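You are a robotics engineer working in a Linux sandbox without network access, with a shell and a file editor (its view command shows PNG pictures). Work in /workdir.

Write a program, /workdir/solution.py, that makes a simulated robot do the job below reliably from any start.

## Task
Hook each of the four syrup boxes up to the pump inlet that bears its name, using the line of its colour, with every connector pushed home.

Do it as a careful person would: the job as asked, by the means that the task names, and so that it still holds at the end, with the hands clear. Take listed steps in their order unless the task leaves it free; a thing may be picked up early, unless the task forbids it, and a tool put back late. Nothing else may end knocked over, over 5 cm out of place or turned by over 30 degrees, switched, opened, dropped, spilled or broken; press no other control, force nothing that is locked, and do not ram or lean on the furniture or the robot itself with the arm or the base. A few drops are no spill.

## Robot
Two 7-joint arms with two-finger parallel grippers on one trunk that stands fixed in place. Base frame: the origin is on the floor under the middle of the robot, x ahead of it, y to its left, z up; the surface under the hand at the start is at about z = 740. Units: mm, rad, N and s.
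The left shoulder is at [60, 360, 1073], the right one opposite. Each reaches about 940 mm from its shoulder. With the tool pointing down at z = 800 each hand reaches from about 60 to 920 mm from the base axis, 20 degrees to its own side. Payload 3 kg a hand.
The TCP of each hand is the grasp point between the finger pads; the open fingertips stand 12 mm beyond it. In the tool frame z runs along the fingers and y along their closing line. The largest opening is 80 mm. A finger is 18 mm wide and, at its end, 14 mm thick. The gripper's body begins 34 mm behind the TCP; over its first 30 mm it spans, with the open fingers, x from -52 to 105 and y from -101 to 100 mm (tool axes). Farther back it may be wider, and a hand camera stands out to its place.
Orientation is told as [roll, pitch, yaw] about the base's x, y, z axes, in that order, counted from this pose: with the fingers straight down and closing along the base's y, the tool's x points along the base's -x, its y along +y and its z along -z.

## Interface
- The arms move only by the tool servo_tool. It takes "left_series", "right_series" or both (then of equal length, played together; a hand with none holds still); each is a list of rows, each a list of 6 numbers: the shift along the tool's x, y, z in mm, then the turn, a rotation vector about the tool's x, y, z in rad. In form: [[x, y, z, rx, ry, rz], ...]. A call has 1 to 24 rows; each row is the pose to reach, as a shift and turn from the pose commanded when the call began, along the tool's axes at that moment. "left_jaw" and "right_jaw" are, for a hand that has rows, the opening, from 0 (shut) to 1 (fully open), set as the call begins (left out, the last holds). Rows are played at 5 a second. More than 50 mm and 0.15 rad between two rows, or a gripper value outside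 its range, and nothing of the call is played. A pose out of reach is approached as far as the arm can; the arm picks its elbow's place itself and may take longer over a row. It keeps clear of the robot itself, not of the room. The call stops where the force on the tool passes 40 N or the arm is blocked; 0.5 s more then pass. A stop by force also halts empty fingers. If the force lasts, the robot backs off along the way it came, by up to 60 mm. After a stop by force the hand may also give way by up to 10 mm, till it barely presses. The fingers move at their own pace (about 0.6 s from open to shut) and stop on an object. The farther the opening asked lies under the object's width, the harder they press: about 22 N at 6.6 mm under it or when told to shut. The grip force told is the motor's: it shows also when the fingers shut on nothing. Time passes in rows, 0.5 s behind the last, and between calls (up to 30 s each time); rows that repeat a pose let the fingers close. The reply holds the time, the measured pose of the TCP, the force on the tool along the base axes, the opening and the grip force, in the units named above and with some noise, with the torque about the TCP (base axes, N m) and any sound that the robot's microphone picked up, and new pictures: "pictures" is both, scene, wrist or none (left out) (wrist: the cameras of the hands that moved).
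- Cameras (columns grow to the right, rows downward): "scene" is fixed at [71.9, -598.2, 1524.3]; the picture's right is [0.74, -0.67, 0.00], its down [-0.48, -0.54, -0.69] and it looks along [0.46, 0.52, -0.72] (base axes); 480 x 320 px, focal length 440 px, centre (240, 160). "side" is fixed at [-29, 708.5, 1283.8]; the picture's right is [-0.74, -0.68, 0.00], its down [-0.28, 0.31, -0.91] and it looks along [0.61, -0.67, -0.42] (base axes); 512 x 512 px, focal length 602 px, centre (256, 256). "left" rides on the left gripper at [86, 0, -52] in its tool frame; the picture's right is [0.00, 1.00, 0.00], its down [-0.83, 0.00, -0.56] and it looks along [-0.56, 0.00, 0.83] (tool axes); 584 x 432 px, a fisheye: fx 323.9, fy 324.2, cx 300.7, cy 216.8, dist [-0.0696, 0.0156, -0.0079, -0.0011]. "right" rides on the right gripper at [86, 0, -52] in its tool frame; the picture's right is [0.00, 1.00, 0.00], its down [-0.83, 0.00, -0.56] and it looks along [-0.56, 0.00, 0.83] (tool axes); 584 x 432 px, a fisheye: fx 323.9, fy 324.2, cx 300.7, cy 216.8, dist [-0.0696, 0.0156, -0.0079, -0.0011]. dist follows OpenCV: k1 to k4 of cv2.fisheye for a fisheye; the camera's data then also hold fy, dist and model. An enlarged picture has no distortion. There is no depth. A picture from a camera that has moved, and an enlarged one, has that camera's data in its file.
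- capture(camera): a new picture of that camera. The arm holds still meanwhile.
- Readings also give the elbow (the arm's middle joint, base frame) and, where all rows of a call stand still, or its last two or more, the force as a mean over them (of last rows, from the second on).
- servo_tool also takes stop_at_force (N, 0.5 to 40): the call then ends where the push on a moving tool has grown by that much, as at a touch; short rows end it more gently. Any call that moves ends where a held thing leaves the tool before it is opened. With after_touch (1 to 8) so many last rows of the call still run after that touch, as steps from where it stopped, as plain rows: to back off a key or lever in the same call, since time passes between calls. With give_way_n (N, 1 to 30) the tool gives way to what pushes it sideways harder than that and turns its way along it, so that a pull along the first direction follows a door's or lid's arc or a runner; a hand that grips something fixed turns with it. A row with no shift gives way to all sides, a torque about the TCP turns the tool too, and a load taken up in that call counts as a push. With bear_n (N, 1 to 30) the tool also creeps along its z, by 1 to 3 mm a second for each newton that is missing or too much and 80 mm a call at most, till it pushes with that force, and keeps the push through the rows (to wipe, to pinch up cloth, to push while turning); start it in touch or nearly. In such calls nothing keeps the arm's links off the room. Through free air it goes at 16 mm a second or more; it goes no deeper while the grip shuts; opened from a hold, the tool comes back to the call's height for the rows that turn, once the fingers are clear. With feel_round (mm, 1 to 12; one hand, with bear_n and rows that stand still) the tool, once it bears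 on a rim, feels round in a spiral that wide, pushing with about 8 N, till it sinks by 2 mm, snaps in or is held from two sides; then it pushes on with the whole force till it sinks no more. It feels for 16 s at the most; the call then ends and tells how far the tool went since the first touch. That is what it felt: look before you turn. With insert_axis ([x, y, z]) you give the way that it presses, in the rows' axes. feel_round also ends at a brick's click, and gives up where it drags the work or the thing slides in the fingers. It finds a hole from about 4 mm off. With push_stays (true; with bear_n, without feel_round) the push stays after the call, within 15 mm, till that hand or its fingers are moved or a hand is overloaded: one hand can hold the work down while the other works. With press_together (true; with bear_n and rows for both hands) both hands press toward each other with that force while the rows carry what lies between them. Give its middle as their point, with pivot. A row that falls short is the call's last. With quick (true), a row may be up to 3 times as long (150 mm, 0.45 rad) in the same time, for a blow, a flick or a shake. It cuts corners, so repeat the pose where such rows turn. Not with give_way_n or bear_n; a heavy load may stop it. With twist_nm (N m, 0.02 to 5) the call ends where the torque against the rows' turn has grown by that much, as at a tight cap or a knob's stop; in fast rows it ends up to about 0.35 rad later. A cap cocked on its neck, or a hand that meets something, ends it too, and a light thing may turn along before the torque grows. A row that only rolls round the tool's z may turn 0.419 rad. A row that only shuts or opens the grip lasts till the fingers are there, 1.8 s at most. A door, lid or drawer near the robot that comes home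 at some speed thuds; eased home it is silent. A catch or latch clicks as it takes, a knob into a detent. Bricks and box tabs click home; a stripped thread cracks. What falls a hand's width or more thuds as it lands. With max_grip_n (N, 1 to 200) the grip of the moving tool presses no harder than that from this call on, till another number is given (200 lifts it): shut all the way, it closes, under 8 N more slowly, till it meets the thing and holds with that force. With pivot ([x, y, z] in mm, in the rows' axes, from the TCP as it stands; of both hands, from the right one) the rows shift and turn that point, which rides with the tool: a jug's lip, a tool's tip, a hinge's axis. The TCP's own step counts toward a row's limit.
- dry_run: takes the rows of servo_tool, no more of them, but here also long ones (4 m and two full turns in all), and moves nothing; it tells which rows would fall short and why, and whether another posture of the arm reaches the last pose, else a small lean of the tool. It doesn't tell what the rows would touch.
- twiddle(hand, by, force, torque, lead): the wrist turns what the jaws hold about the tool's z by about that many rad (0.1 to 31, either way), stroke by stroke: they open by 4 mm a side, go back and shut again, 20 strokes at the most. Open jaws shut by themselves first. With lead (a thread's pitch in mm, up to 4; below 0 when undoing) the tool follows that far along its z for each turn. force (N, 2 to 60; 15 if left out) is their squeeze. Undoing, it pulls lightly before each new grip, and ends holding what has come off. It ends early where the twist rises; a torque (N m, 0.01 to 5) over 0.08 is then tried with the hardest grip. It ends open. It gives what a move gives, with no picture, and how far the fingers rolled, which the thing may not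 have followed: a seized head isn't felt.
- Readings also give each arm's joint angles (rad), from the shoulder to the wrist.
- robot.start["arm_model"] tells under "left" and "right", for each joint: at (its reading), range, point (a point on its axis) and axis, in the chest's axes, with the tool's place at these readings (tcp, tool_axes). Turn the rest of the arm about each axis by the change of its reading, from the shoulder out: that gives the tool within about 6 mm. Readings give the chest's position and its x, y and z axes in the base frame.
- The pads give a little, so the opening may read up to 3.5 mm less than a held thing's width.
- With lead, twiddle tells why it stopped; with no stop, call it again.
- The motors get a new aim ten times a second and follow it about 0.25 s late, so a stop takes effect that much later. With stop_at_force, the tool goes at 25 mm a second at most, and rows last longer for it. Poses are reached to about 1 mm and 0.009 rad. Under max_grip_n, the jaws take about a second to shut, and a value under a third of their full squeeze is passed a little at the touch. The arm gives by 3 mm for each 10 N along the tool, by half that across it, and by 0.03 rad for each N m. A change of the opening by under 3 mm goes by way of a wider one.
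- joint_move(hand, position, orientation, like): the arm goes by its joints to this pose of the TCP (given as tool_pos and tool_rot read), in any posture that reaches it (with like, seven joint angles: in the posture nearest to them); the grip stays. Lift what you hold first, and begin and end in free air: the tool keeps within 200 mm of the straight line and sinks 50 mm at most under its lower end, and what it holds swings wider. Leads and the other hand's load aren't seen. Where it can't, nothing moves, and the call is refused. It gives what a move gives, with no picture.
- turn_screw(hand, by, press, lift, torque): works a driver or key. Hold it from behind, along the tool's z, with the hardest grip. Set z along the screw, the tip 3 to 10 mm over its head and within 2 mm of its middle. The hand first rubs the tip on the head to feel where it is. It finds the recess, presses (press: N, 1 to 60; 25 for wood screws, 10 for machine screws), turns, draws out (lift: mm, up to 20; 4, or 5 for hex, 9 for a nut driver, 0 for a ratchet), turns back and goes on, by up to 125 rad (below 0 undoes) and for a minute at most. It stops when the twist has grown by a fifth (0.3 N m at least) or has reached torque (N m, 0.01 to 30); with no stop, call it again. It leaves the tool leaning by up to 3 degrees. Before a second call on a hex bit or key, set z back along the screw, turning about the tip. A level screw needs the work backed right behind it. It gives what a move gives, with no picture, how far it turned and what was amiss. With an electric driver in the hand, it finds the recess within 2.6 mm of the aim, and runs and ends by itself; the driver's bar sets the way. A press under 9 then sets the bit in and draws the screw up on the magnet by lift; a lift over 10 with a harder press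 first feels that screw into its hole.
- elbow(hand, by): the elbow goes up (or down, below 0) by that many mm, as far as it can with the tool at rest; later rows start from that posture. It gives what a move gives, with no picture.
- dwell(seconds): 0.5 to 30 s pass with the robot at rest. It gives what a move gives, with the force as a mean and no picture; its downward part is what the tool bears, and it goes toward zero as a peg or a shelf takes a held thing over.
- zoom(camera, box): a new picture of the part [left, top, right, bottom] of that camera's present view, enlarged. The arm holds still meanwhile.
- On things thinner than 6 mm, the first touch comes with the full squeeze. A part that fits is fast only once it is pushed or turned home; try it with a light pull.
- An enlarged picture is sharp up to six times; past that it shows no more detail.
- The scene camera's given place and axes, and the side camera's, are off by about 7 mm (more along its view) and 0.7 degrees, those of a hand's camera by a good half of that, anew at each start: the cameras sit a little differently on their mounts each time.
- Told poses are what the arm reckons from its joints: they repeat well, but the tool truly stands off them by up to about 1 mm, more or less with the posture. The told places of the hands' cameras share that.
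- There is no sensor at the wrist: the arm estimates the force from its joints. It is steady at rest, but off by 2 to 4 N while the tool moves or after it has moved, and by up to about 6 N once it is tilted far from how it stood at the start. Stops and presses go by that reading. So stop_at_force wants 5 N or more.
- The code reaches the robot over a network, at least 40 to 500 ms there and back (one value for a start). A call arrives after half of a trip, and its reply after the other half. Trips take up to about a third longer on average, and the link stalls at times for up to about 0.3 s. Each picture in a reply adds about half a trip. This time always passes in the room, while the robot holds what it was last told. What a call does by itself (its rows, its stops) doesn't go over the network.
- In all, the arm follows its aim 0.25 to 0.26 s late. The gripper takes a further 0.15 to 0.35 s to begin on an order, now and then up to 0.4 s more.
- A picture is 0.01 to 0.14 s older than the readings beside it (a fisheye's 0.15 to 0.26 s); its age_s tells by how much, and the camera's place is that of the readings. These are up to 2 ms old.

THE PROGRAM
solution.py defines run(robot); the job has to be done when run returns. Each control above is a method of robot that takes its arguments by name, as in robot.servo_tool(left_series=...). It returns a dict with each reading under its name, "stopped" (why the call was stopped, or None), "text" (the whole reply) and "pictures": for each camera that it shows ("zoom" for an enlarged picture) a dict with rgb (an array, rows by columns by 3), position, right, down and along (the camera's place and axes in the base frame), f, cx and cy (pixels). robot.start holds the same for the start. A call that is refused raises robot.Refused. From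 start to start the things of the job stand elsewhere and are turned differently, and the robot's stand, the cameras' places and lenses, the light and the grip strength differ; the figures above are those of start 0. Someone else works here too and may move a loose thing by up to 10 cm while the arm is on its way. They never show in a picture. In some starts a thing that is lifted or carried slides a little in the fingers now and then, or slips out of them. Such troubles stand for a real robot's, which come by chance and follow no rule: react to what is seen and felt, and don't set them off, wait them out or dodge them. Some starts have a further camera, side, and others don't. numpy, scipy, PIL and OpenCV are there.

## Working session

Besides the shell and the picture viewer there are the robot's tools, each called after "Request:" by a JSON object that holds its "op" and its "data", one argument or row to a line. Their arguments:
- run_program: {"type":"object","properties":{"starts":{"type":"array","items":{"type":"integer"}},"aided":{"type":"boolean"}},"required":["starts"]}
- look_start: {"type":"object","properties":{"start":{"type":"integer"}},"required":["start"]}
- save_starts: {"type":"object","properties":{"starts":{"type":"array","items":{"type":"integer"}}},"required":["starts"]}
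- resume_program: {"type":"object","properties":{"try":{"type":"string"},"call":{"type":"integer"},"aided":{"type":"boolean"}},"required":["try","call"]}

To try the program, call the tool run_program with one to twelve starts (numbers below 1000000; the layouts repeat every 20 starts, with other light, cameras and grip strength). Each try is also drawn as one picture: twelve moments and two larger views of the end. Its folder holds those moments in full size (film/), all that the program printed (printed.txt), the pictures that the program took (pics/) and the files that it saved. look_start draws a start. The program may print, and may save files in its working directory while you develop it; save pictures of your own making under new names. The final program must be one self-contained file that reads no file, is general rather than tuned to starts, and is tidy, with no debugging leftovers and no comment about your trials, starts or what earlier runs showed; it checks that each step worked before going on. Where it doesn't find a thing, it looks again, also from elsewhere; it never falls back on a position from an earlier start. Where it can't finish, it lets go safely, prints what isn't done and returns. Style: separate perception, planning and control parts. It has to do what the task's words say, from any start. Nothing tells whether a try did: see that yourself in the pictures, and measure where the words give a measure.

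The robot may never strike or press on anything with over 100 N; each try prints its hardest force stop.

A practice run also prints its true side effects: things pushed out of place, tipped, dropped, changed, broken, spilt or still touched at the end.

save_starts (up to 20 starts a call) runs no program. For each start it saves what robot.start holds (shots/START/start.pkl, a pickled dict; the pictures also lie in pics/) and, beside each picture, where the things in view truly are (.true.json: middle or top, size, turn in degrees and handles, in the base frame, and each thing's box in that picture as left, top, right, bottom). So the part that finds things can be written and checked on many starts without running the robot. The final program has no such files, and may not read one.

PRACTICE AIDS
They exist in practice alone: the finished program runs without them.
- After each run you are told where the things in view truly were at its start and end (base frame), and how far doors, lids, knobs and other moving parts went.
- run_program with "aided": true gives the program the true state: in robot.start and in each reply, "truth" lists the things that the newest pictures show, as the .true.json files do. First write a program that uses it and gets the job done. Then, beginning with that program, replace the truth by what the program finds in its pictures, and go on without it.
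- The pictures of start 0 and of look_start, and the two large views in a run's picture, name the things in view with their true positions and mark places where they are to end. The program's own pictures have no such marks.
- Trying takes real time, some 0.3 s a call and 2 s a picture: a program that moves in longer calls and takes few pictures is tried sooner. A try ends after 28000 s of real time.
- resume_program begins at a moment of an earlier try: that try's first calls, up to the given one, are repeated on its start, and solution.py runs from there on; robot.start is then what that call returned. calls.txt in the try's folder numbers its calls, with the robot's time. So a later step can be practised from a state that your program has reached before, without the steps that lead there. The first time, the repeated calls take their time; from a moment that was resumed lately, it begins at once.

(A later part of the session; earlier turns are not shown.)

```bash
cd /workdir && ls dev && wc -l dev/p*.py && cat dev/p6_control.py
```

```text
build.sh
cal009.pkl
e1.py
e2.py
e3.py
e4.py
e5.py
e6.py
e7.py
e8.py
e9.py
ed.py
ins.py
kin.py
lib0.py
mk_e10.py
mkhover.py
mont.py
p1_base.py
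p2_view.py
p3_rings.py
p4_lines.py
p5_plan.py
p6_control.py
pumpx.pkl
t1.py
t10.py
t11.py
t12.py
t13.py
t14.py
t15.py
t16.py
t17.py
t18.py
t19.py
t2.py
t20.py
t21.py
t22.py
t23.py
t24.py
t25.py
t26.py
t27.py
t28.py
t29.py
t3.py
t30.py
t31.py
t32.py
t33.py
t34.py
t4.py
t5.py
t6.py
t7.py
t8.py
t9.py
t_common.py
util.py
x_dev.py
  130 dev/p1_base.py
  100 dev/p2_view.py
  198 dev/p3_rings.py
  219 dev/p4_lines.py
  428 dev/p5_plan.py
  462 dev/p6_control.py
 1537 total


# ======================================================================================
# Control
# ======================================================================================

MOST_ACTIONS = 40


class Setback(Exception):
    """A step didn't work; the job looks again and plans anew."""


class Hand:
    """One arm with its gripper and its camera."""

    ELBOW_UP = [0.0, -0.55, 0.0, 2.4, 0.0, 1.35, 0.0]

    def __init__(self, robot, name, readings):
        self.robot, self.name, self.readings = robot, name, readings
        self.first_picture, self.first_pose = robot.start["pictures"][name], self.pose
        self.mount, self.white = np.zeros(6), None
        self.sounds = ""

    @property
    def pose(self):
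        turned = Rotation.from_euler("xyz", self.readings[f"{self.name}_tool_rot"]).as_matrix()
        return Pose(np.array(self.readings[f"{self.name}_tool_pos"], float), turned @ TOOL_DOWN)

    @property
    def width(self):
        return self.readings[f"{self.name}_grip_width"]

    def is_at(self, pose, distance, angle):
        off = pose.inverse() @ self.pose
        return np.linalg.norm(off.p) < distance and np.linalg.norm(turn_of(off.R)) < angle

    def rows_to(self, poses):
        base = self.pose.inverse()
        return [np.r_[step.p, turn_of(step.R)].tolist() for step in (base @ pose for pose in poses)]

    def play(self, rows, opening=None, **options):
        if opening is not None:
            options[f"{self.name}_jaw"] = opening / 80.0
        reply = self.robot.servo_tool(**{f"{self.name}_series": rows}, **options)
        self.readings.update(reply)
        self.sounds += f" {reply.get('heard') or ''}"
        return reply

    def reaches(self, path):
        return "fall short" not in self.robot.dry_run(**{f"{self.name}_series": self.rows_to(path)})["text"]

    def follow(self, path, step=40.0, guard=None, opening=None, rest=0):
        """Goes along a path; a touch of `guard` newtons, or not getting there, is a setback."""
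        poses = steps_along(self.pose, path, step, 0.11)
        options = {"stop_at_force": guard} if guard else {}
        while poses:
            rows, reached, poses = self.rows_to(poses[:20]), poses[:20][-1], poses[20:]
            reply = self.play(rows + ([] if poses else rows[-1:] * rest), opening, **options)
            if reply["stopped"]:
                raise Setback(f"the {self.name} hand was {reply['stopped'].split(';')[0]}")
            if not self.is_at(reached, 15.0, 0.1):
                raise Setback(f"the {self.name} hand fell short")
            poses = steps_along(self.pose, poses[:1], 1.2 * step, 0.14) + poses[1:]

    def settle(self, pose, guard=12.0):
        """Goes to a pose close by and takes out what it is off by."""
        for _ in range(3):
            self.follow([pose], step=8.0, guard=guard)
            if self.is_at(pose, 0.8, 0.01):
                break

    def creep(self, shift, step, limit=None):
        """Moves by a small shift, slowly, till the push grows by `limit`."""
        count = int(np.clip(np.ceil(np.linalg.norm(shift) / step), 1, 24))
        rows = [np.r_[self.pose.R.T @ shift * (k + 1) / count, 0, 0, 0].tolist() for k in range(count)]
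        self.play(rows, **({"stop_at_force": limit} if limit else {}))

    def feel_in(self, axis):
        """Presses what it holds along an axis, and feels round for the hole if it meets a rim."""
        self.play([[0.0] * 6] * 3, bear_n=13.0, feel_round=8.0, insert_axis=(self.pose.R.T @ axis).tolist())

    def grip(self, opening):
        self.play([[0.0] * 6] * 3, opening)
        return self.width

    def rise(self, z=CLEAR_Z):
        """Goes straight up, as far as it can."""
        for _ in range(3):
            if self.pose.p[2] < z - 15.0:
                with suppress(Setback):
                    self.follow([at_height(self.pose, z)])

    def look(self):
        return View(self.robot.capture(camera=self.name)["pictures"][self.name], self.pose, self.mount, self.white)

    def look_closely(self, point, radius):
        lens = View(self.first_picture, self.first_pose, self.mount)
        spot = self.first_pose.to_world(self.pose.to_local(point))
        size = np.array(lens.rgb.shape[1::-1])
        half = np.clip(radius / lens.mm_per_pixel(spot), 45.0, 140.0)
        centre = np.clip(lens.project(spot), half, size - half)
        box = [int(edge) for edge in np.r_[centre - half, centre + half]]
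        return View(self.robot.zoom(camera=self.name, box=box)["pictures"]["zoom"], self.pose, self.mount, self.white)

    def go_looking(self, pose):
        """Goes, open, toward a pose above everything on the table; a picture is of use from wherever it gets to."""
        with suppress(Setback):
            self.follow([pose], opening=80.0, rest=3)

    def go_elbow_up(self, pose):
        """Goes to a pose high above the table, in the posture that leaves its joints the most play."""
        if not self.is_at(pose, 5.0, 0.03):
            self.rise(CLEAR_Z + 75.0)
            with suppress(self.robot.Refused):
                turned = Rotation.from_matrix(pose.R @ TOOL_DOWN).as_euler("xyz")
                self.readings.update(self.robot.joint_move(hand=self.name, position=pose.p.tolist(),
                                                           orientation=turned.tolist(), like=self.ELBOW_UP))
            self.go_looking(pose)


def camera_at(place, yaw, lean):
    """The pose of the tool that puts its camera at a place."""
    axes = tool_axes(yaw, lean)
    return Pose(np.asarray(place, float) - axes @ CAMERA_IN_TOOL, axes)


class Observer:
    """Keeps up with what is where, from the hands' cameras."""

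    SURVEY = [((330, 290, 1190), 0, -8), ((300, 400, 1030), -45, 12), ((270, 150, 1000), 0, 22), ((300, 0, 1030), 45, 12)]
    FURTHER = [((330, 480, 1020), 10, 18), ((250, 330, 1010), 0, 22), ((400, 280, 1030), 35, 12), ((380, 20, 1020), 0, 15)]
    LOOKOUTS = [(-275, 300, 1190), (-130, 200, 1190), (-200, 430, 1190), (-40, 320, 1170)]

    def __init__(self, hands):
        self.hands = hands
        self.ports, self.plugged, self.area = {}, {}, None
        self.confirmed, self.doubted = [], []

    def tour(self, hand, stops):
        views = []
        for place, yaw, lean in stops:
            side = SIDE[hand.name]
            hand.go_looking(camera_at(np.multiply(place, [1, side, 1]), side * np.radians(yaw), np.radians(lean)))
            view = hand.look()
            if hand.white is None:
                table = view.project(grid_of(np.arange(350.0, 470, 5), np.arange(-250.0, 250, 5) + view.camera.p[1], TABLE_Z))
                hand.white = view.white = np.median(view.sample(table).reshape(-1, 3), 0)
            views.append(view)
        self.stand_by(hand)
        return views, [sighting for view in views for sighting in sight_ports(view)]

    @staticmethod
    def stand_by(hand):
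        hand.go_elbow_up(camera_at([400.0, 380.0 * SIDE[hand.name], 1190.0], 0.0, 0.0))

    def survey(self):
        """Finds the ports, and from them how each camera sits on its hand."""
        sightings = []
        self.stand_by(self.hands[1])
        for hand in self.hands:
            views, seen = self.tour(hand, self.SURVEY)
            hand.mount = fit_mount(views, seen)
            sightings += [remounted(sighting, hand.mount) for sighting in seen]
        for stop, hand in product(self.FURTHER, self.hands):
            if min(len(agreeing(sightings, port)) for port in PORTS) < 2:
                sightings += self.tour(hand, [stop])[1]
        groups = {port: agreeing(sightings, port) for port in PORTS}
        self.ports = {port: median_pose([s.pose for s in group]) for port, group in groups.items() if group}

    @property
    def pump(self):
        return blocks_of(self.ports)[-1].face.p

    def park(self, hand, lookout=LOOKOUTS[0]):
        place = np.multiply(lookout, [1, SIDE[hand.name], 1]) + self.pump * [1, 1, 0]
        hand.go_elbow_up(camera_at(place, 0.0, np.radians(-8.0)))

    def nearest_hand(self, point):
        return self.hands[int(point[1] < self.pump[1])]

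    def check_boxes(self, views):
        """Finds anew each box whose ring is no longer where it was."""
        for port in (port for port in PORTS if port.kind == "box"):
            hand = self.nearest_hand(self.ports[port].p)
            ring = fit_ring(views[hand], self.ports[port])
            if not (ring and ring.support > 0.4 and apart(ring.pose, self.ports[port]) < 5.0):
                self.find_box(hand, port)
                self.park(hand)

    def find_box(self, hand, port):
        old = self.ports[port]
        for swing in np.radians([0.0, 25.0, -25.0]):
            yaw = 0.5 * old.yaw + swing
            hand.go_looking(camera_at(at_height(old, 1020.0).p - 280.0 * heading(yaw), yaw, np.radians(14.0)))
            view = hand.look()
            rings = [fit_ring(view, old)] + find_rings(view, old.p)
            rings = [ring for ring in rings if ring and ring.support > 0.5 and ring.port(hand.white) == port]
            if rings:
                self.ports[port] = max(rings, key=lambda ring: ring.support).pose
                break

    def loose_ends(self, colour, tops):
        """The connectors of a colour that aren't plugged in: the best of what looks like one."""
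        seats = [seat(self.ports[port]) for port in self.plugged if port.colour == colour]
        found = []
        for hand, top in tops.items():
            for score, guess in top.connectors(colour):
                seated = any(np.linalg.norm(top.view.at_height(pose.p, LYING_Z) - guess.pose.p) < 22.0 for pose in seats)
                if (guess.pose.p[1] - self.pump[1]) * SIDE[hand.name] > -10.0 and not seated:
                    known = [c for c in self.confirmed if c.colour == colour and apart(c.pose, guess.pose) < 6.0]
                    doubts = sum(c.colour == colour and apart(c.pose, guess.pose) < 12.0 for c in self.doubted)
                    found.append((score + 0.5 * bool(known) - 0.4 * doubts, known[-1] if known else guess))
        ends = []
        for score, guess in sorted(found, key=lambda entry: -entry[0]):
            if score > LEAST_SCORE and len(ends) < 2 - len(seats) and all(apart(end.pose, guess.pose) > 20.0 for end in ends):
                ends.append(guess)
        return ends

    def tube(self, colour, tops):
        seats = [seat(self.ports[port]) for port in self.plugged if port.colour == colour]
        parts = []
        for hand, top in tops.items():
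            points = top.tube_points(colour)
            parts.append(tube_heights(top.view, points[(points[:, 1] - self.pump[1]) * SIDE[hand.name] > -10.0], seats))
        return np.vstack(parts)

    def scene(self, lookout):
        """What lies where now; each hand looks at its own half of the table."""
        for hand in self.hands:
            self.park(hand, lookout)
        views = {hand: hand.look() for hand in self.hands}
        self.check_boxes(views)
        xs, ys = self.pump[0] + np.arange(-380.0, 100.0), self.pump[1] + np.arange(-370.0, 370.0)
        tops = {hand: TopView(view, xs, ys + 300.0 * SIDE[hand.name], blocks_of(self.ports)) for hand, view in views.items()}
        loose = [end for colour in COLOURS for end in self.loose_ends(colour, tops)]
        if self.area is None:
            places = np.array([c.pose.p[:2] for c in loose] + [pose.p[:2] for pose in self.ports.values()])
            self.area = np.array([places.min(0) - [0.0, 60.0], places.max(0) + [0.0, 60.0]])
        return Scene(dict(self.ports), set(self.plugged), loose, {colour: self.tube(colour, tops) for colour in COLOURS}, self.area)

    def confirm(self, hand, connector, yaw):
        """Looks at a connector from right above; gives the picture and the connector as that shows it."""
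        hand.go_looking(camera_at(at_height(connector.pose, 1040.0).p - 50.0 * heading(yaw), yaw, 0.0))
        view = hand.look_closely(connector.pose.p, 75.0)
        found = find_again(view, connector, blocks_of(self.ports))
        self.confirmed = [c for c in self.confirmed if apart(c.pose, connector.pose) > 15.0]
        if not found:
            self.doubted.append(connector)
            raise Setback(f"the {connector.colour} connector is not where it was")
        if apart(found.pose, connector.pose) > 8.0 or abs(wrap(found.pose.yaw - connector.pose.yaw)) > 0.3:
            self.confirmed.append(found)
            raise Setback(f"the {connector.colour} connector lies otherwise than it seemed to")
        return view, found

    def gap(self, hand, port, roll):
        """How far a port's connector stands out from its seat, or None where it has none."""
        face = self.ports[port]
        for aside in (0.0, 70.0):
            place = at_height(face.along(-25.0), 1100.0).shifted(aside * np.sign(self.pump[1] - face.p[1]) * face.R[:, 1]).p
            hand.go_looking(camera_at(place, 0.5 * face.yaw, np.radians(-8.0)))
            gap = gap_to_seat(hand.look_closely(seat(face).p, 50.0), port, face, roll)
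            if gap is not None:
                return gap
        return None


class Job:
    """Looks, picks the best action that a hand can reach, does it, and so on till all is plugged."""

    def __init__(self, robot):
        readings = dict(robot.start)
        self.hands = [Hand(robot, name, readings) for name in HANDS]
        self.observer, self.planner = Observer(self.hands), Planner()

    def run(self):
        self.observer.survey()
        if len(self.observer.ports) == len(PORTS):
            for _ in range(MOST_ACTIONS):
                if self.finished() or not self.act():
                    break
        for hand in self.hands:
            self.observer.stand_by(hand)
        for port in PORTS:
            if port not in self.observer.plugged:
                print(f"Not done: the {SYRUPS[port.colour]} line is not in its {port.kind} port.")

    def finished(self):
        """Once all is plugged, looks whether every connector still sits home."""
        if len(self.observer.plugged) < len(PORTS):
            return False
        for hand in self.hands:
            self.observer.park(hand)
        for hand in self.hands:
            for port in sorted(PORTS, key=lambda port: self.observer.ports[port].p[1]):
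                if self.observer.nearest_hand(self.observer.ports[port].p) is hand:
                    self.check_seated(hand, port)
            self.observer.park(hand)
        return len(self.observer.plugged) == len(PORTS)

    def act(self):
        """Does one action; looks from further places if it finds none. False if there is none at all."""
        for lookout in Observer.LOOKOUTS:
            scene = self.observer.scene(lookout)
            hand, action = self.choose(scene)
            if action:
                try:
                    {Plug: self.plug, Shift: self.shift, Drag: self.drag, Nudge: self.nudge}[type(action)](hand, scene, action)
                    self.planner.note(action, worked=True)
                except Setback as setback:
                    print(f"Trying again: {setback}.")
                    self.planner.note(action, worked=False)
                hand.rise()
                return True
        return False

    def choose(self, scene):
        for action in self.planner.actions(scene):
            path = action.way(scene)
            path = [at_height(path[0], CLEAR_Z)] + path + [at_height(path[-1], CLEAR_Z)]
            first = self.observer.nearest_hand(path[0].p)
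            for hand in sorted(self.hands, key=lambda hand: hand is not first):
                if hand.reaches(path):
                    return hand, action
        return None, None

    def hover(self, hand, scene, action, opening):
        """Brings the hand over a connector and finds exactly how that lies."""
        above, rough = self.observer.confirm(hand, action.connector, facing(action.connector.pose @ action.grasp))
        pick = rough.pose @ action.grasp
        if solids(scene, action.connector).clearance([pick], hand_shape(opening))[0] < 0.0:
            self.observer.confirmed.append(rough)
            raise Setback(f"the hand has no room at the {rough.colour} connector")
        hand.follow([at_height(pick, CLEAR_Z)])
        hand.follow([pick.shifted(80.0 * UP)], guard=15.0, rest=3)
        return exact_pose(above, hand.look_closely(rough.pose.p, 42.0), rough.pose)

    @staticmethod
    def lay_down(hand, obstacles, goal, shape):
        """Carries what the hand holds to a pose on the table, or failing that lowers it where it is."""
        heights = goal.p[2] + np.array([32.0, 55.0, 80.0])
        heights = np.maximum(heights, min(hand.pose.p[2], heights[-1]))
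        try:
            hand.follow(carry_route(obstacles, hand.pose, goal.shifted(10.0 * UP), shape, heights), guard=15.0)
        finally:
            if hand.width > 3.0:
                hand.creep((goal.p[2] + 0.5 - hand.pose.p[2]) * UP, 1.5, 7.0)

    def shift(self, hand, scene, action):
        grasp, lying = action.grasp, self.hover(hand, scene, action, PINCH_OPENING)
        pick = tilted_pose(lying.p, lying.yaw, np.clip(lying.pitch, -0.2, 0.2)) @ grasp
        hand.follow([pick.shifted(20.0 * UP)], guard=12.0, opening=PINCH_OPENING)
        hand.settle(pick.shifted(9.0 * UP))
        hand.creep(-9.0 * UP, 1.5, 7.0)
        try:
            if not 27.0 < hand.grip(0.0) < 34.0:
                raise Setback(f"the fingers missed the {action.connector.colour} connector")
            held = pinch_grasp(np.sign(facing(grasp)) * np.pi / 2, lean_of(grasp))
            self.lay_down(hand, solids(scene, action.connector), action.goal @ held, hand_shape(32.0, held))
        finally:
            hand.grip(PINCH_OPENING)

    def drag(self, hand, scene, action):
        hand.follow([at_height(action.pick, CLEAR_Z)], opening=TUBE_OPENING)
        hand.follow([action.pick.shifted(30.0 * UP)], guard=15.0)
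        hand.settle(action.pick.shifted(12.0 * UP))
        hand.creep(-12.0 * UP, 1.5, 7.0)
        try:
            if not 2.0 < hand.grip(0.0) < 9.0:
                raise Setback(f"the fingers missed the {action.connector.colour} tube")
            self.lay_down(hand, solids(scene), action.goal, hand_shape(8.0))
        finally:
            hand.grip(TUBE_OPENING)

    def nudge(self, hand, scene, action):
        start, end = action.way(scene)
        hand.follow([at_height(start, CLEAR_Z)], opening=0.0)
        hand.follow([start], guard=15.0)
        hand.creep(end.p - start.p + 4.0 * unit(end.p - start.p), 2.0, 34.0)
        hand.follow([start])
        hand.rise()
        self.observer.find_box(hand, action.box)

    def plug(self, hand, scene, action):
        grasp = self.take_by_collar(hand, scene, action)
        try:
            self.carry_to_port(hand, scene, action, grasp)
            self.push_home(hand, seat(self.observer.ports[action.port], action.roll), grasp)
        except Setback:
            if hand.width > 3.0:
                goals = resting_places(scene, action.connector, grasp, {}) or [action.connector.pose]
                with suppress(Setback):
                    self.lay_down(hand, solids(scene, action.connector), goals[0] @ grasp, hand_shape(12.0, grasp))
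            raise
        finally:
            self.release_collar(hand, grasp)
        self.observer.plugged[action.port] = action.roll
        self.check_seated(hand, action.port)

    def take_by_collar(self, hand, scene, action):
        """Shuts the fingers on the collar, up against the body; gives the tool's pose in the connector's frame."""
        lying = as_taken(self.hover(hand, scene, action, COLLAR_OPENING), lean_of(action.grasp))
        behind = above_table(lying.along(-5.0) @ action.grasp, hand_shape(COLLAR_OPENING))
        hand.follow([behind.shifted(30.0 * UP)], guard=12.0, opening=COLLAR_OPENING)
        hand.settle(behind.shifted(22.0 * UP))
        hand.settle(behind, guard=8.0)
        hand.grip(15.0)
        hand.creep(6.5 * heading(lying.yaw), 1.5, 8.0)
        if not 7.5 < hand.grip(0.0) < 11.5:
            self.release_collar(hand, action.grasp)
            raise Setback(f"the fingers missed the {action.connector.colour} connector's collar")
        return Pose(np.r_[action.grasp.p[:2], lying.to_local(hand.pose.p)[2]], action.grasp.R)

    @staticmethod
    def release_collar(hand, grasp):
        hand.grip(COLLAR_OPENING)
        held = hand.pose @ grasp.inverse()
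        with suppress(Setback):
            hand.follow([held.along(-3.0) @ grasp, held.along(-5.0).shifted(30.0 * held.R[:, 2]) @ grasp], step=8.0, guard=15.0)
        hand.rise()

    def carry_to_port(self, hand, scene, action, grasp):
        """Brings the connector before its port, and takes the port's place from close by."""
        face = scene.ports[action.port]
        view_from = viewing_pose(seat(face, action.roll), grasp)
        route = carry_route(solids(scene, action.connector), hand.pose, view_from, hand_shape(12.0, grasp), view_from.p[2:])
        hand.follow(route, guard=15.0, rest=3)
        if hand.width < 7.5:
            raise Setback(f"the {action.connector.colour} connector slipped")
        ring = fit_ring(hand.look_closely(face.p, 45.0), face, yaw_sigma=0.005)
        if not ring or apart(ring.pose, face) > 8.0:
            raise Setback("the port is not where it was")
        self.observer.ports[action.port] = ring.pose

    @staticmethod
    def push_home(hand, seated, grasp):
        """Feels the spigot into the port and pushes till it clicks; draws it out again if it doesn't."""
        axis, home = seated.R[:, 0], seated @ grasp
        spigot = SPIGOT_END - BODY_HALF[0]
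        hand.follow([home.shifted(-(spigot + 12.0) * axis)], guard=12.0)
        hand.settle(home.shifted(-(spigot + 4.0) * axis))
        hand.sounds = ""
        hand.feel_in(axis)
        for limit in (12.0, 14.0, 16.0):
            missing = (home.p - hand.pose.p) @ axis
            if "snap" not in hand.sounds and missing < spigot - 6.0:
                hand.creep((max(missing, 0.0) + 3.5) * axis, 0.6, limit)
        if "snap" not in hand.sounds:
            hand.creep(((home.p - hand.pose.p) @ axis - spigot - 12.0) * axis, 2.0)
            raise Setback("the connector didn't click home")

    def check_seated(self, hand, port):
        """Looks at a plugged port from above, and presses its connector home again if that stands out."""
        roll = self.observer.plugged[port]
        gap = self.observer.gap(hand, port, roll)
        if gap is None:
            print(f"Trying again: the {port.colour} connector is not in its {port.kind} port.")
            del self.observer.plugged[port]


def run(robot):
    Job(robot).run()
```

```bash
cd /workdir && cat dev/p1_base.py dev/p5_plan.py
```

```text
"""Hooks four syrup boxes up to the pump inlets of their colour with the lines that lie on the table."""
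from collections import Counter, namedtuple
from contextlib import suppress
from dataclasses import dataclass, replace
from functools import cached_property
from itertools import product

import cv2
import numpy as np
from scipy.ndimage import binary_fill_holes
from scipy.optimize import least_squares
from scipy.spatial.transform import Rotation

# ======================================================================================
# Shapes and frames (mm)
# ======================================================================================

SYRUPS = {"green": "lime", "brown": "tea", "red": "cola", "orange": "orange"}
COLOURS = tuple(SYRUPS)
Port = namedtuple("Port", "kind colour")
PORTS = [Port(kind, colour) for kind in ("pump", "box") for colour in COLOURS]
HANDS = ("left", "right")
SIDE = {"left": 1.0, "right": -1.0}
UP = np.array([0.0, 0.0, 1.0])

TABLE_Z = 740.0
PORT_Z = TABLE_Z + 50.0
RING_OUTER, RING_INNER = 20.0, 9.0
BOX_WIDTH, BOX_DEPTH, BOX_HEIGHT = 110.0, 170.0, 190.0
PUMP_WIDTH, PUMP_DEPTH, PUMP_HEIGHT = 250.0, 120.0, 132.0

# A connector's frame has its origin in the middle of the body and its x along the spigot.
BODY_HALF = np.array([15.8, 11.0, 11.0])
BODY_CORE, BODY_ROUNDING = np.array([10.5, 5.55, 6.2]), 5.3
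SPIGOT_END, SPIGOT_RADIUS = 30.0, 4.5
COLLAR_END, COLLAR_RADIUS = -28.0, 5.75
TUBE_RADIUS, LINE_LENGTH = 3.5, 590.0

TOOL_DOWN = np.diag([-1.0, 1.0, -1.0])
CAMERA_IN_TOOL = np.array([86.0, 0.0, -52.0])
SHOULDERS, WRIST_LENGTH = np.array([[60.0, 360.0], [60.0, -360.0]]), 207.0


def unit(v):
    return v / np.linalg.norm(v, axis=-1, keepdims=True)


def turn(vector):
    return Rotation.from_rotvec(vector).as_matrix()


def turn_of(matrix):
    return Rotation.from_matrix(matrix).as_rotvec()


def heading(yaw):
    yaw = np.asarray(yaw, float)
    return np.stack([np.cos(yaw), np.sin(yaw), np.zeros_like(yaw)], -1)


def wrap(angle):
    return (angle + np.pi) % (2 * np.pi) - np.pi


@dataclass
class Pose:
    p: np.ndarray
    R: np.ndarray

    def __matmul__(self, other):
        return Pose(self.p + self.R @ other.p, self.R @ other.R)

    def inverse(self):
        return Pose(-self.R.T @ self.p, self.R.T)

    def to_world(self, points):
        return np.asarray(points, float) @ self.R.T + self.p

    def to_local(self, points):
        return (np.asarray(points, float) - self.p) @ self.R

    def shifted(self, by):
        return Pose(self.p + by, self.R)

    def along(self, distance):
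        return self.shifted(distance * self.R[:, 0])

    def towards(self, other, share):
        return Pose(self.p + share * (other.p - self.p), self.R @ turn(share * turn_of(self.R.T @ other.R)))

    @property
    def yaw(self):
        return float(np.arctan2(self.R[1, 0], self.R[0, 0]))

    @property
    def pitch(self):
        return float(np.arcsin(np.clip(self.R[2, 0], -1.0, 1.0)))


def level_pose(p, yaw):
    return Pose(np.array(p, float), turn(yaw * UP))


def tilted_pose(p, yaw, pitch, roll=0.0):
    return Pose(np.array(p, float), turn(yaw * UP) @ turn([0.0, -pitch, 0.0]) @ turn([roll, 0.0, 0.0]))


def at_height(pose, z):
    return pose.shifted((z - pose.p[2]) * UP)


def apart(one, other):
    """The distance between two poses as seen from above."""
    return float(np.linalg.norm((one.p - other.p)[:2]))


def tool_axes(yaw, lean):
    """Fingers down, then leaned so that they point `lean` ahead along the heading `yaw`."""
    return turn(yaw * UP) @ turn([0.0, -lean, 0.0]) @ TOOL_DOWN


def grid_of(*axes):
    return np.stack(np.meshgrid(*axes, indexing="ij"), -1)


def seat(port_pose, roll=0.0):
    """The pose of a connector that is home in a port."""
    return port_pose @ tilted_pose([-BODY_HALF[0], 0.0, 0.0], 0.0, 0.0, roll)




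# ======================================================================================
# Planning
# ======================================================================================

CLEAR_Z = TABLE_Z + BOX_HEIGHT + 55.0
LEANS = np.radians([23.0, 19.0, 27.0, 15.0, 31.0])
ROLLS = np.radians(np.arange(-40.0, 41.0, 5.0))
PINCH_LEANS = np.radians([10.0, 20.0, 28.0, 33.0, 0.0, -10.0, -20.0, -30.0])
NUDGE_LEAN = np.radians(42.0)
COLLAR_OPENING, PINCH_OPENING, TUBE_OPENING = 22.0, 45.0, 24.0
BACK = np.array([-1.0, 0.0, 0.0])
MOST_MOVES = 5


def balls(low, high, radius, step):
    """Balls (x, y, z, radius) that line a rounded box."""
    low, high = np.add(low, radius), np.subtract(high, radius)
    points = grid_of(*(np.linspace(a, b, 2 + int((b - a) / step)) for a, b in zip(low, high))).reshape(-1, 3)
    points = points[(np.isclose(points, low) | np.isclose(points, high)).any(1)]
    return np.c_[points, np.full(len(points), radius)]


HAND_SHAPE = np.vstack([
    balls((-19, -101, -100), (19, 101, -34), 10, 12),
    balls((-52, -17, -80), (-15, 17, -44), 4, 10),
    balls((70, -14, -80), (92, 14, -49), 3, 8),
    balls((19, -14, -95), (108, 14, -67), 4, 15),
    balls((-52, -52, -290), (52, 52, -100), 40, 30)])
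FINGER_SHAPE = np.vstack([balls((-9, 0, -12), (9, 14, 12), 1.5, 6), balls((-10, 4, -34), (10, 30, -12), 4, 10)])
CONNECTOR_SHAPE = np.vstack([balls(-BODY_HALF, BODY_HALF, 4, 8), balls((COLLAR_END, -6, -6), (SPIGOT_END, 6, 6), 5.5, 6)])


def hand_shape(opening, grasp=None):
    """The hand as balls in the tool's frame; with a grasp, also the connector that it holds."""
    finger = FINGER_SHAPE + [0.0, opening / 2, 0.0, 0.0]
    held = [np.c_[grasp.to_local(CONNECTOR_SHAPE[:, :3]), CONNECTOR_SHAPE[:, 3]]] if grasp else []
    return np.vstack([HAND_SHAPE, finger, finger * [1, -1, 1, 1]] + held)


def fingertip_reach(lean):
    return 9.0 * np.cos(lean) + 12.0 * np.sin(lean)


def lean_of(tool):
    return float(np.arccos(np.clip(-tool.R[2, 2], -1.0, 1.0)))


def facing(tool):
    """The heading in which a hand's camera looks."""
    return wrap(tool.yaw - np.pi)


def camera_at(place, yaw, lean):
    """The pose of the tool that puts its camera at a place."""
    axes = tool_axes(yaw, lean)
    return Pose(np.asarray(place, float) - axes @ CAMERA_IN_TOOL, axes)


def cramp(tools):
    """For each pose of a tool, by how much the wrist is nearer to a shoulder than the arm likes."""
    pointing = np.array([tool.R[:2, 2] for tool in tools])[:, None]
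    outward = np.array([tool.p[:2] for tool in tools])[:, None] - WRIST_LENGTH * pointing - SHOULDERS
    needed = 305.0 + 550.0 * np.maximum(np.sum(pointing * unit(outward), -1) - 0.34, 0)
    return np.maximum(needed - np.linalg.norm(outward, axis=-1), 0).max(1)


def collar_grasp(lean):
    """The tool in the connector's frame with the fingers on the collar, right behind the body."""
    depth = 12.0 * np.cos(lean) + 9.0 * np.sin(lean)
    return Pose(np.array([-BODY_HALF[0] - fingertip_reach(lean), 0.0, depth + 2.0 - BODY_HALF[2]]), tool_axes(0.0, lean))


def pinch_grasp(yaw, lean):
    """The tool in the connector's frame with the fingertips on the body's two ends."""
    axes = tool_axes(yaw, lean)
    return Pose(-17.5 * axes[:, 2], axes)


def above_table(tool, shape, gap=1.5):
    """The pose, raised if need be so that the shape keeps off the table."""
    lowest = np.min(tool.to_world(shape[:, :3])[:, 2] - shape[:, 3])
    return tool.shifted(max(TABLE_Z + gap - lowest, 0.0) * UP)


def as_taken(pose, lean):
    """The frame in which to take a connector by its collar: unrolled, and pitched as far as the hand can follow."""
    pitch = np.clip(pose.pitch, LEANS.min() - lean - 0.15, LEANS.max() - lean + 0.02)
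    return tilted_pose(pose.along(-BODY_HALF[0]).p, pose.yaw, pitch).along(BODY_HALF[0])


def steps_along(start, path, step, turn_step):
    poses = []
    for a, b in zip([start] + path, path):
        count = np.ceil(max(np.linalg.norm(b.p - a.p) / step, np.linalg.norm(turn_of(a.R.T @ b.R)) / turn_step, 1e-3))
        poses += [a.towards(b, (k + 1) / count) for k in range(int(count))]
    return poses


class Obstacles:
    """Things on the table as maps of the distance to them, one map for each height."""

    ORIGIN, SIZE, CELL = np.array([50.0, -800.0]), (600, 1067), 1.5

    def __init__(self, outlines=(), points=np.zeros((0, 3))):
        masks = {}
        for outline in outlines:
            mask = masks.setdefault(4 * np.ceil(outline[:, 2].max() / 4), np.ones(self.SIZE, np.uint8))
            cv2.fillConvexPoly(mask, cv2.convexHull(np.stack(self.cells(outline)[::-1], -1).astype(np.int32)), 0)
        tops = TABLE_Z + 8 * np.ceil((points[:, 2] + TUBE_RADIUS - TABLE_Z) / 8)
        for top in np.unique(tops):
            masks.setdefault(top, np.ones(self.SIZE, np.uint8))[self.cells(points[tops == top])] = 0
        self.layers = [(top, self.CELL * cv2.distanceTransform(mask, cv2.DIST_L2, 5)) for top, mask in masks.items()]

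    def cells(self, points):
        cells = np.clip(np.rint((points[..., :2] - self.ORIGIN) / self.CELL).astype(int), 0, np.array(self.SIZE) - 1)
        return cells[..., 0], cells[..., 1]

    def clearance(self, poses, shape):
        """For each pose the gap between the shape there and the nearest thing."""
        points = np.array([pose.to_world(shape[:, :3]) for pose in poses], np.float32).reshape(len(poses), len(shape), 3)
        cells = self.cells(points)
        gaps = np.full(points.shape[:2], 500.0, np.float32)
        for top, distance in self.layers:
            gaps = np.minimum(gaps, np.hypot(distance[cells], np.maximum(points[..., 2] - top, 0)))
        return (gaps - shape[:, 3]).min(1)


def connector_outlines(pose):
    parts = ((-BODY_HALF, BODY_HALF), ((COLLAR_END, -6, -6), (SPIGOT_END, 6, 6)))
    return [pose.to_world(list(product(*zip(low, high)))) for low, high in parts]


def solids(scene, without=None):
    """Boxes, pump and connectors."""
    poses = [c.pose for c in scene.loose if c is not without] + [seat(scene.ports[port]) for port in scene.plugged]
    return Obstacles([corners_of(block) for block in blocks_of(scene.ports)] + sum(map(connector_outlines, poses), []))


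def other_tubes(scene, connector):
    return Obstacles(points=np.vstack([points for colour, points in scene.tubes.items() if colour != connector.colour]))


def carry_route(obstacles, start, goal, shape, heights):
    """Way points by which to carry something: up, round the boxes on their near side, and down."""
    for z, back in product(list(heights) + [CLEAR_Z], (0.0, 30.0, 60.0, 100.0, 150.0)):
        first, last = at_height(start, z), at_height(goal, z)
        path = [first, first.shifted(back * BACK), last.shifted(back * BACK), last] if back else [first, last]
        gaps = obstacles.clearance([first] + steps_along(first, path[1:], 10.0, 0.08), shape)
        if gaps.min() >= min(14.0, gaps[0] - 1.0, gaps[-1] - 1.0):
            break
    return path + [goal]


def overhead_pose(pose, grasp):
    """From where a hand looks straight down on a connector that it is going to take."""
    return camera_at(at_height(pose, CLEAR_Z + 75.0).p, facing(pose @ grasp), np.radians(-15.0))


def viewing_pose(home, grasp):
    """Where the hand stops on its way in, to look at the port."""
    return home.along(-55.0).shifted(60.0 * home.R[:, 2]) @ grasp


def way_down(pose, grasp):
    return [overhead_pose(pose, grasp), at_height(pose @ grasp, CLEAR_Z), (pose @ grasp).shifted(-3.0 * UP)]


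def nudging_pose(port_pose):
    """The shut fingertips on a box's face, above its port."""
    return port_pose @ Pose(np.array([-fingertip_reach(NUDGE_LEAN), 0.0, 32.0]), tool_axes(0.0, NUDGE_LEAN))


@dataclass
class Plug:
    """Take a connector by its collar and push it into a port."""
    port: Port
    connector: Connector
    grasp: Pose
    roll: float

    def way(self, scene):
        home = seat(scene.ports[self.port], self.roll)
        view_from, way = viewing_pose(home, self.grasp), way_down(self.connector.pose.along(-5.0), self.grasp)
        return way + [at_height(way[-1], view_from.p[2]), view_from, home.along(-28.0) @ self.grasp, home @ self.grasp]


@dataclass
class Shift:
    """Lay a connector where the hand can get at its collar."""
    port: Port
    connector: Connector
    grasp: Pose
    goal: Pose

    def way(self, _scene):
        way, goal = way_down(self.connector.pose, self.grasp), self.goal @ self.grasp
        return way + [way[-1].shifted(35.0 * UP), goal.shifted(35.0 * UP), goal]


@dataclass
class Drag:
    """Draw a connector out of a corner by its tube."""
    port: Port
    connector: Connector
    pick: Pose
    goal: Pose

    def way(self, _scene):
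        return [at_height(self.pick, CLEAR_Z), self.pick, self.goal]


@dataclass
class Nudge:
    """Push back a box that stands in the hand's way to a port."""
    port: Port
    connector: Connector
    box: Port
    distance: float

    def way(self, scene):
        start, end = (nudging_pose(scene.ports[self.box].along(depth)) for depth in (-15.0, self.distance))
        return [at_height(start, CLEAR_Z), start, end, start]


def ends_and_ports(scene):
    """Each loose connector with the port that it goes to; of two, the left one goes to the left port."""
    pairs = []
    for colour in COLOURS:
        ends = sorted((c for c in scene.loose if c.colour == colour), key=lambda c: c.pose.p[1])
        ports = sorted((p for p in PORTS if p.colour == colour and p not in scene.plugged), key=lambda p: scene.ports[p].p[1])
        if len(ends) == 1 and len(ports) == 2:
            ports = [ports[int(ends[0].pose.yaw > 0)]]
        pairs += zip(ends, ports)
    return pairs


Entry = namedtuple("Entry", "cost lean roll poses")


def entries(obstacles, port_pose, margin=4.0):
    """For each lean that allows it, the best roll with which the hand can push a connector home."""
    found = []
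    for lean in LEANS:
        ways = [[seat(port_pose, roll).along(depth) @ collar_grasp(lean) for depth in (1.5, -20.0)] for roll in ROLLS]
        room = obstacles.clearance(sum(ways, []), HAND_SHAPE).reshape(-1, 2).min(1)
        costs = (np.degrees(np.abs(ROLLS) + 0.8 * abs(lean - LEANS[0])) + 2.5 * np.maximum(11.0 - room, 0)
                 + cramp([viewing_pose(seat(port_pose, roll), collar_grasp(lean)) for roll in ROLLS]))
        best = int(np.argmin(np.where(room >= margin, costs, np.inf)))
        if room[best] >= margin:
            found.append(Entry(costs[best], lean, ROLLS[best], ways[best]))
    return sorted(found, key=lambda entry: entry.cost)


def nudges_for(scene, connector, port):
    """The shortest pushes of one box that let the hand at a port."""
    nudges = []
    for box in (box for box in PORTS if box.kind == "box" and box != port):
        if apart(scene.ports[box], scene.ports[port]) < 280.0:
            for distance in (8.0, 16.0, 24.0, 32.0, 40.0):
                moved = replace(scene, ports={**scene.ports, box: scene.ports[box].along(distance)}, loose=[])
                if entries(solids(moved), scene.ports[port], 7.0):
                    nudges.append(Nudge(port, connector, box, distance))
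                    break
    return sorted(nudges, key=lambda nudge: nudge.distance)


def in_the_way(port_pose, entry, places):
    """Whether connectors at these places lie under the hand at a port, or where the tube will come down."""
    local = port_pose.to_local(places)
    in_lane = (local[:, 0] > -290.0) & (np.abs(local[:, 1]) < 50.0 - 0.08 * local[:, 0])
    hand = np.vstack([np.c_[pose.to_world(HAND_SHAPE[:, :3]), HAND_SHAPE[:, 3]] for pose in entry.poses])
    low = hand[hand[:, 2] - hand[:, 3] < LYING_Z + BODY_HALF[2] + 6.0]
    return in_lane | (np.linalg.norm(places[:, None, :2] - low[:, :2], axis=-1) < low[:, 3] + 36.0).any(1)


def plugs_for(scene, connector, port, tube_gap, most_cramp):
    hard, soft = solids(scene, connector), other_tubes(scene, connector)
    shape = hand_shape(COLLAR_OPENING)
    for entry in entries(hard, scene.ports[port]):
        grasp = collar_grasp(entry.lean)
        poses = [connector.pose.along(back) @ grasp for back in (0.0, -5.0)]
        if (hard.clearance(poses, shape).min() >= 4.0 and soft.clearance(poses, shape).min() >= tube_gap
                and cramp(poses).max() <= most_cramp):
            yield Plug(port, connector, grasp, entry.roll)


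def shifts_for(scene, connector, port, lean, lanes):
    """Ways to lay the connector where it can be taken by its collar, out of the way of the given entries."""
    hard, soft = solids(scene, connector), other_tubes(scene, connector)
    here, shape = connector.pose, hand_shape(PINCH_OPENING)
    options = list(product((-np.pi / 2, np.pi / 2), np.radians([0, -10, 10, -20, 20]), PINCH_LEANS))
    grasps = [pinch_grasp(side + skew, tilt) for side, skew, tilt in options]
    poses = [here @ grasp for grasp in grasps]
    room = hard.clearance(poses, shape)
    costs = (np.degrees([abs(skew) + 0.2 * abs(tilt - PINCH_LEANS[0]) + 0.3 * abs(wrap(here.yaw + side))
                         for side, skew, tilt in options]) + 0.5 * cramp(poses)
             + 3.0 * np.maximum(12.0 - room, 0) + 3.0 * np.maximum(2.0 - soft.clearance(poses, shape), 0))
    usable = [k for k in np.argsort(costs) if room[k] >= 3.0][:3]
    goals = resting_places(scene, connector, collar_grasp(lean), lanes) if usable else []
    for k in usable if goals else ():
        tools = [goal @ pinch_grasp(options[k][0], options[k][2]) for goal in goals]
        free = hard.clearance(tools, shape) >= 5.0
        if free.any():
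            best = np.argmin(np.where(free, np.arange(len(goals)) + cramp(tools), np.inf))
            yield Shift(port, connector, grasps[k], goals[best])


def drags_for(scene, connector, port):
    """Places where the connector's tube lies free, the best first, each with a pull away from the boxes."""
    hard, soft = solids(scene), other_tubes(scene, connector)
    shape, tube = hand_shape(TUBE_OPENING), scene.tubes[connector.colour]
    tail = connector.pose.along(COLLAR_END - 30.0).p
    ranked = []
    for point in tube[::25]:
        near = tube[np.linalg.norm(tube - point, axis=1) < 16.0, :2]
        distance = np.linalg.norm(point - tail)
        if len(near) < 100 or distance > 200.0 or point[2] > LYING_Z:
            continue
        spread, ways = np.linalg.eigh(np.cov(near.T))
        way = ways[:, 1] * np.sign(ways[0, 1] + 1e-9)
        pick = Pose(np.r_[near.mean(0), TABLE_Z + 13.5], tool_axes(np.arctan2(way[1], way[0]), 0.0))
        pull = 90.0 * unit(unit((pick.p - connector.pose.p) * [1, 1, 0]) + 1.2 * BACK)
        goal = Pose(np.r_[np.clip((pick.p + pull)[:2], *scene.area), pick.p[2] + 3.0], pick.R)
        room = hard.clearance([pick, goal], shape).min()
        if spread[1] > 6.0 * spread[0] and room >= 6.0 and apart(pick, goal) > 30.0:
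            crowded = np.maximum(4.0 - soft.clearance([pick], shape)[0], 0)
            cost = distance + 4.0 * max(20.0 - room, 0) + 20.0 * crowded + 3.0 * cramp([pick, goal]).max()
            ranked.append((cost, Drag(port, connector, pick, goal)))
    return [drag for _, drag in sorted(ranked, key=lambda entry: entry[0])[:9:3]]


def resting_places(scene, connector, grasp, lanes):
    """Poses on the table near a connector, the best first, at which the hand has room for the grasp.

    A connector trails its stiff tube: wherever it is laid, it turns toward where that comes from.
    """
    hard, soft = solids(scene, connector), other_tubes(scene, connector)
    here, shape = connector.pose, hand_shape(COLLAR_OPENING)
    offsets = np.arange(-196.0, 197.0, 14.0)
    places = grid_of(here.p[0] + offsets, here.p[1] + offsets, LYING_Z).reshape(-1, 3)
    places = places[((places[:, :2] > scene.area[0]) & (places[:, :2] < scene.area[1])).all(1)]
    ends = [(seat(scene.ports[p]).p, 0.8 * LINE_LENGTH) for p in scene.plugged if p.colour == connector.colour]
    ends += [(c.pose.p, LINE_LENGTH + 20.0) for c in scene.loose if c.colour == connector.colour and c is not connector]
    for end, length in ends:
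        places = places[np.linalg.norm(places - end, axis=1) < max(length, np.linalg.norm(here.p - end))]
    local = here.to_local(places)
    distances = np.linalg.norm(local, axis=1)
    trailing = here.yaw + 0.6 * np.arctan2(local[:, 1], np.maximum(local[:, 0] + 170.0, 100.0))
    goals = [level_pose(place, yaw) for place, yaw in zip(places, trailing)]
    costs = distances + 0.7 * np.maximum(-local[:, 0], 0) + 5.0 * np.degrees(np.maximum(np.abs(trailing) - 1.75, 0))
    costs += 8.0 * np.maximum(6.0 - soft.clearance(goals, CONNECTOR_SHAPE), 0)
    for port, entry in lanes.items():
        costs += 250.0 * in_the_way(scene.ports[port], entry, places)
    room = hard.clearance(goals, CONNECTOR_SHAPE)
    for twist in (-0.2, 0.2):
        tools = [goal @ level_pose(np.zeros(3), twist) @ grasp for goal in goals]
        room = np.minimum(room, hard.clearance(tools, shape))
        costs += 4.0 * np.maximum(14.0 - soft.clearance(tools, shape), 0) + 1.5 * cramp(tools)
    costs += 5.0 * np.maximum(22.0 - room, 0)
    return [goals[k] for k in np.argsort(costs) if room[k] >= 5.0 and distances[k] > 15.0][:60]


class Planner:
    """Proposes what to do next, and remembers what has failed.

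    The pump's ends go before the boxes' ends, as hardly a connector lies where their tubes come
    down. Ports at which the hand has to roll go before their neighbours. A connector is shifted only
    where it can't be taken as it lies, or where it is in the way.
    """

    def __init__(self):
        self.failed, self.moves = [], Counter()

    def note(self, action, worked):
        self.moves[action.port] += not isinstance(action, Plug)
        if not worked:
            self.failed.append(action)

    def failures(self, kind, connector):
        """How often an action of this kind has failed on the connector as it lies now."""
        return sum(isinstance(action, kind) and action.connector.colour == connector.colour
                   and apart(action.connector.pose, connector.pose) < 12.0 for action in self.failed)

    def least_tried(self, plugs):
        def tries(plug):
            return sum(isinstance(action, Plug) and action.port == plug.port and np.allclose(action.grasp.R, plug.grasp.R)
                       for action in self.failed)

        return sorted(plugs, key=lambda plug: tries(plug) // 2)

    def actions(self, scene):
        fixed = solids(replace(scene, loose=[]))
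        ends, best = {}, {}
        for connector, port in ends_and_ports(scene):
            options = entries(fixed, scene.ports[port])
            if options:
                ends[port], best[port] = connector, options[0]
            elif self.moves[port] < MOST_MOVES:
                yield from nudges_for(scene, connector, port)
        rank = {port: (port.kind == "box", -round(abs(np.degrees(best[port].roll)) / 20)) for port in ends}
        for failures, level in product(((0, 1), (2, 3)), sorted(set(rank.values()))):
            for count in failures:
                yield from self.stage_actions(scene, ends, best, rank, level, count)

    def stage_actions(self, scene, ends, best, rank, level, count):
        """Actions for the ports of one rank, of the kinds that have failed `count` times."""
        def due(kind, port):
            return self.failures(kind, ends[port]) == count and (kind is Plug or self.moves[port] < MOST_MOVES)

        hindering = {port: [other for other in ends if other != port
                            and in_the_way(scene.ports[port], best[port], ends[other].pose.p[None])[0]]
                     for port in ends if rank[port] == level}
        stage = sorted(hindering, key=lambda port: (len(hindering[port]), -ends[port].pose.p[0]))
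        for port in stage:
            if due(Plug, port) and not hindering[port]:
                yield from self.least_tried(plugs_for(scene, ends[port], port, 1.0, 25.0))
        for port in stage:
            for moved in (moved for moved in hindering[port] or [port] if due(Shift, moved)):
                lanes = {other: best[other] for other in ends if other != moved and (other == port or rank[other] < rank[moved])}
                yield from shifts_for(scene, ends[moved], moved, best[moved].lean, lanes)
        for tube_gap, port in product((1.0, -np.inf), stage):
            if due(Plug, port):
                yield from self.least_tried(plugs_for(scene, ends[port], port, tube_gap, np.inf))
        for port in stage:
            for moved in (moved for moved in [port] + hindering[port] if due(Drag, moved)):
                yield from drags_for(scene, ends[moved], moved)
```

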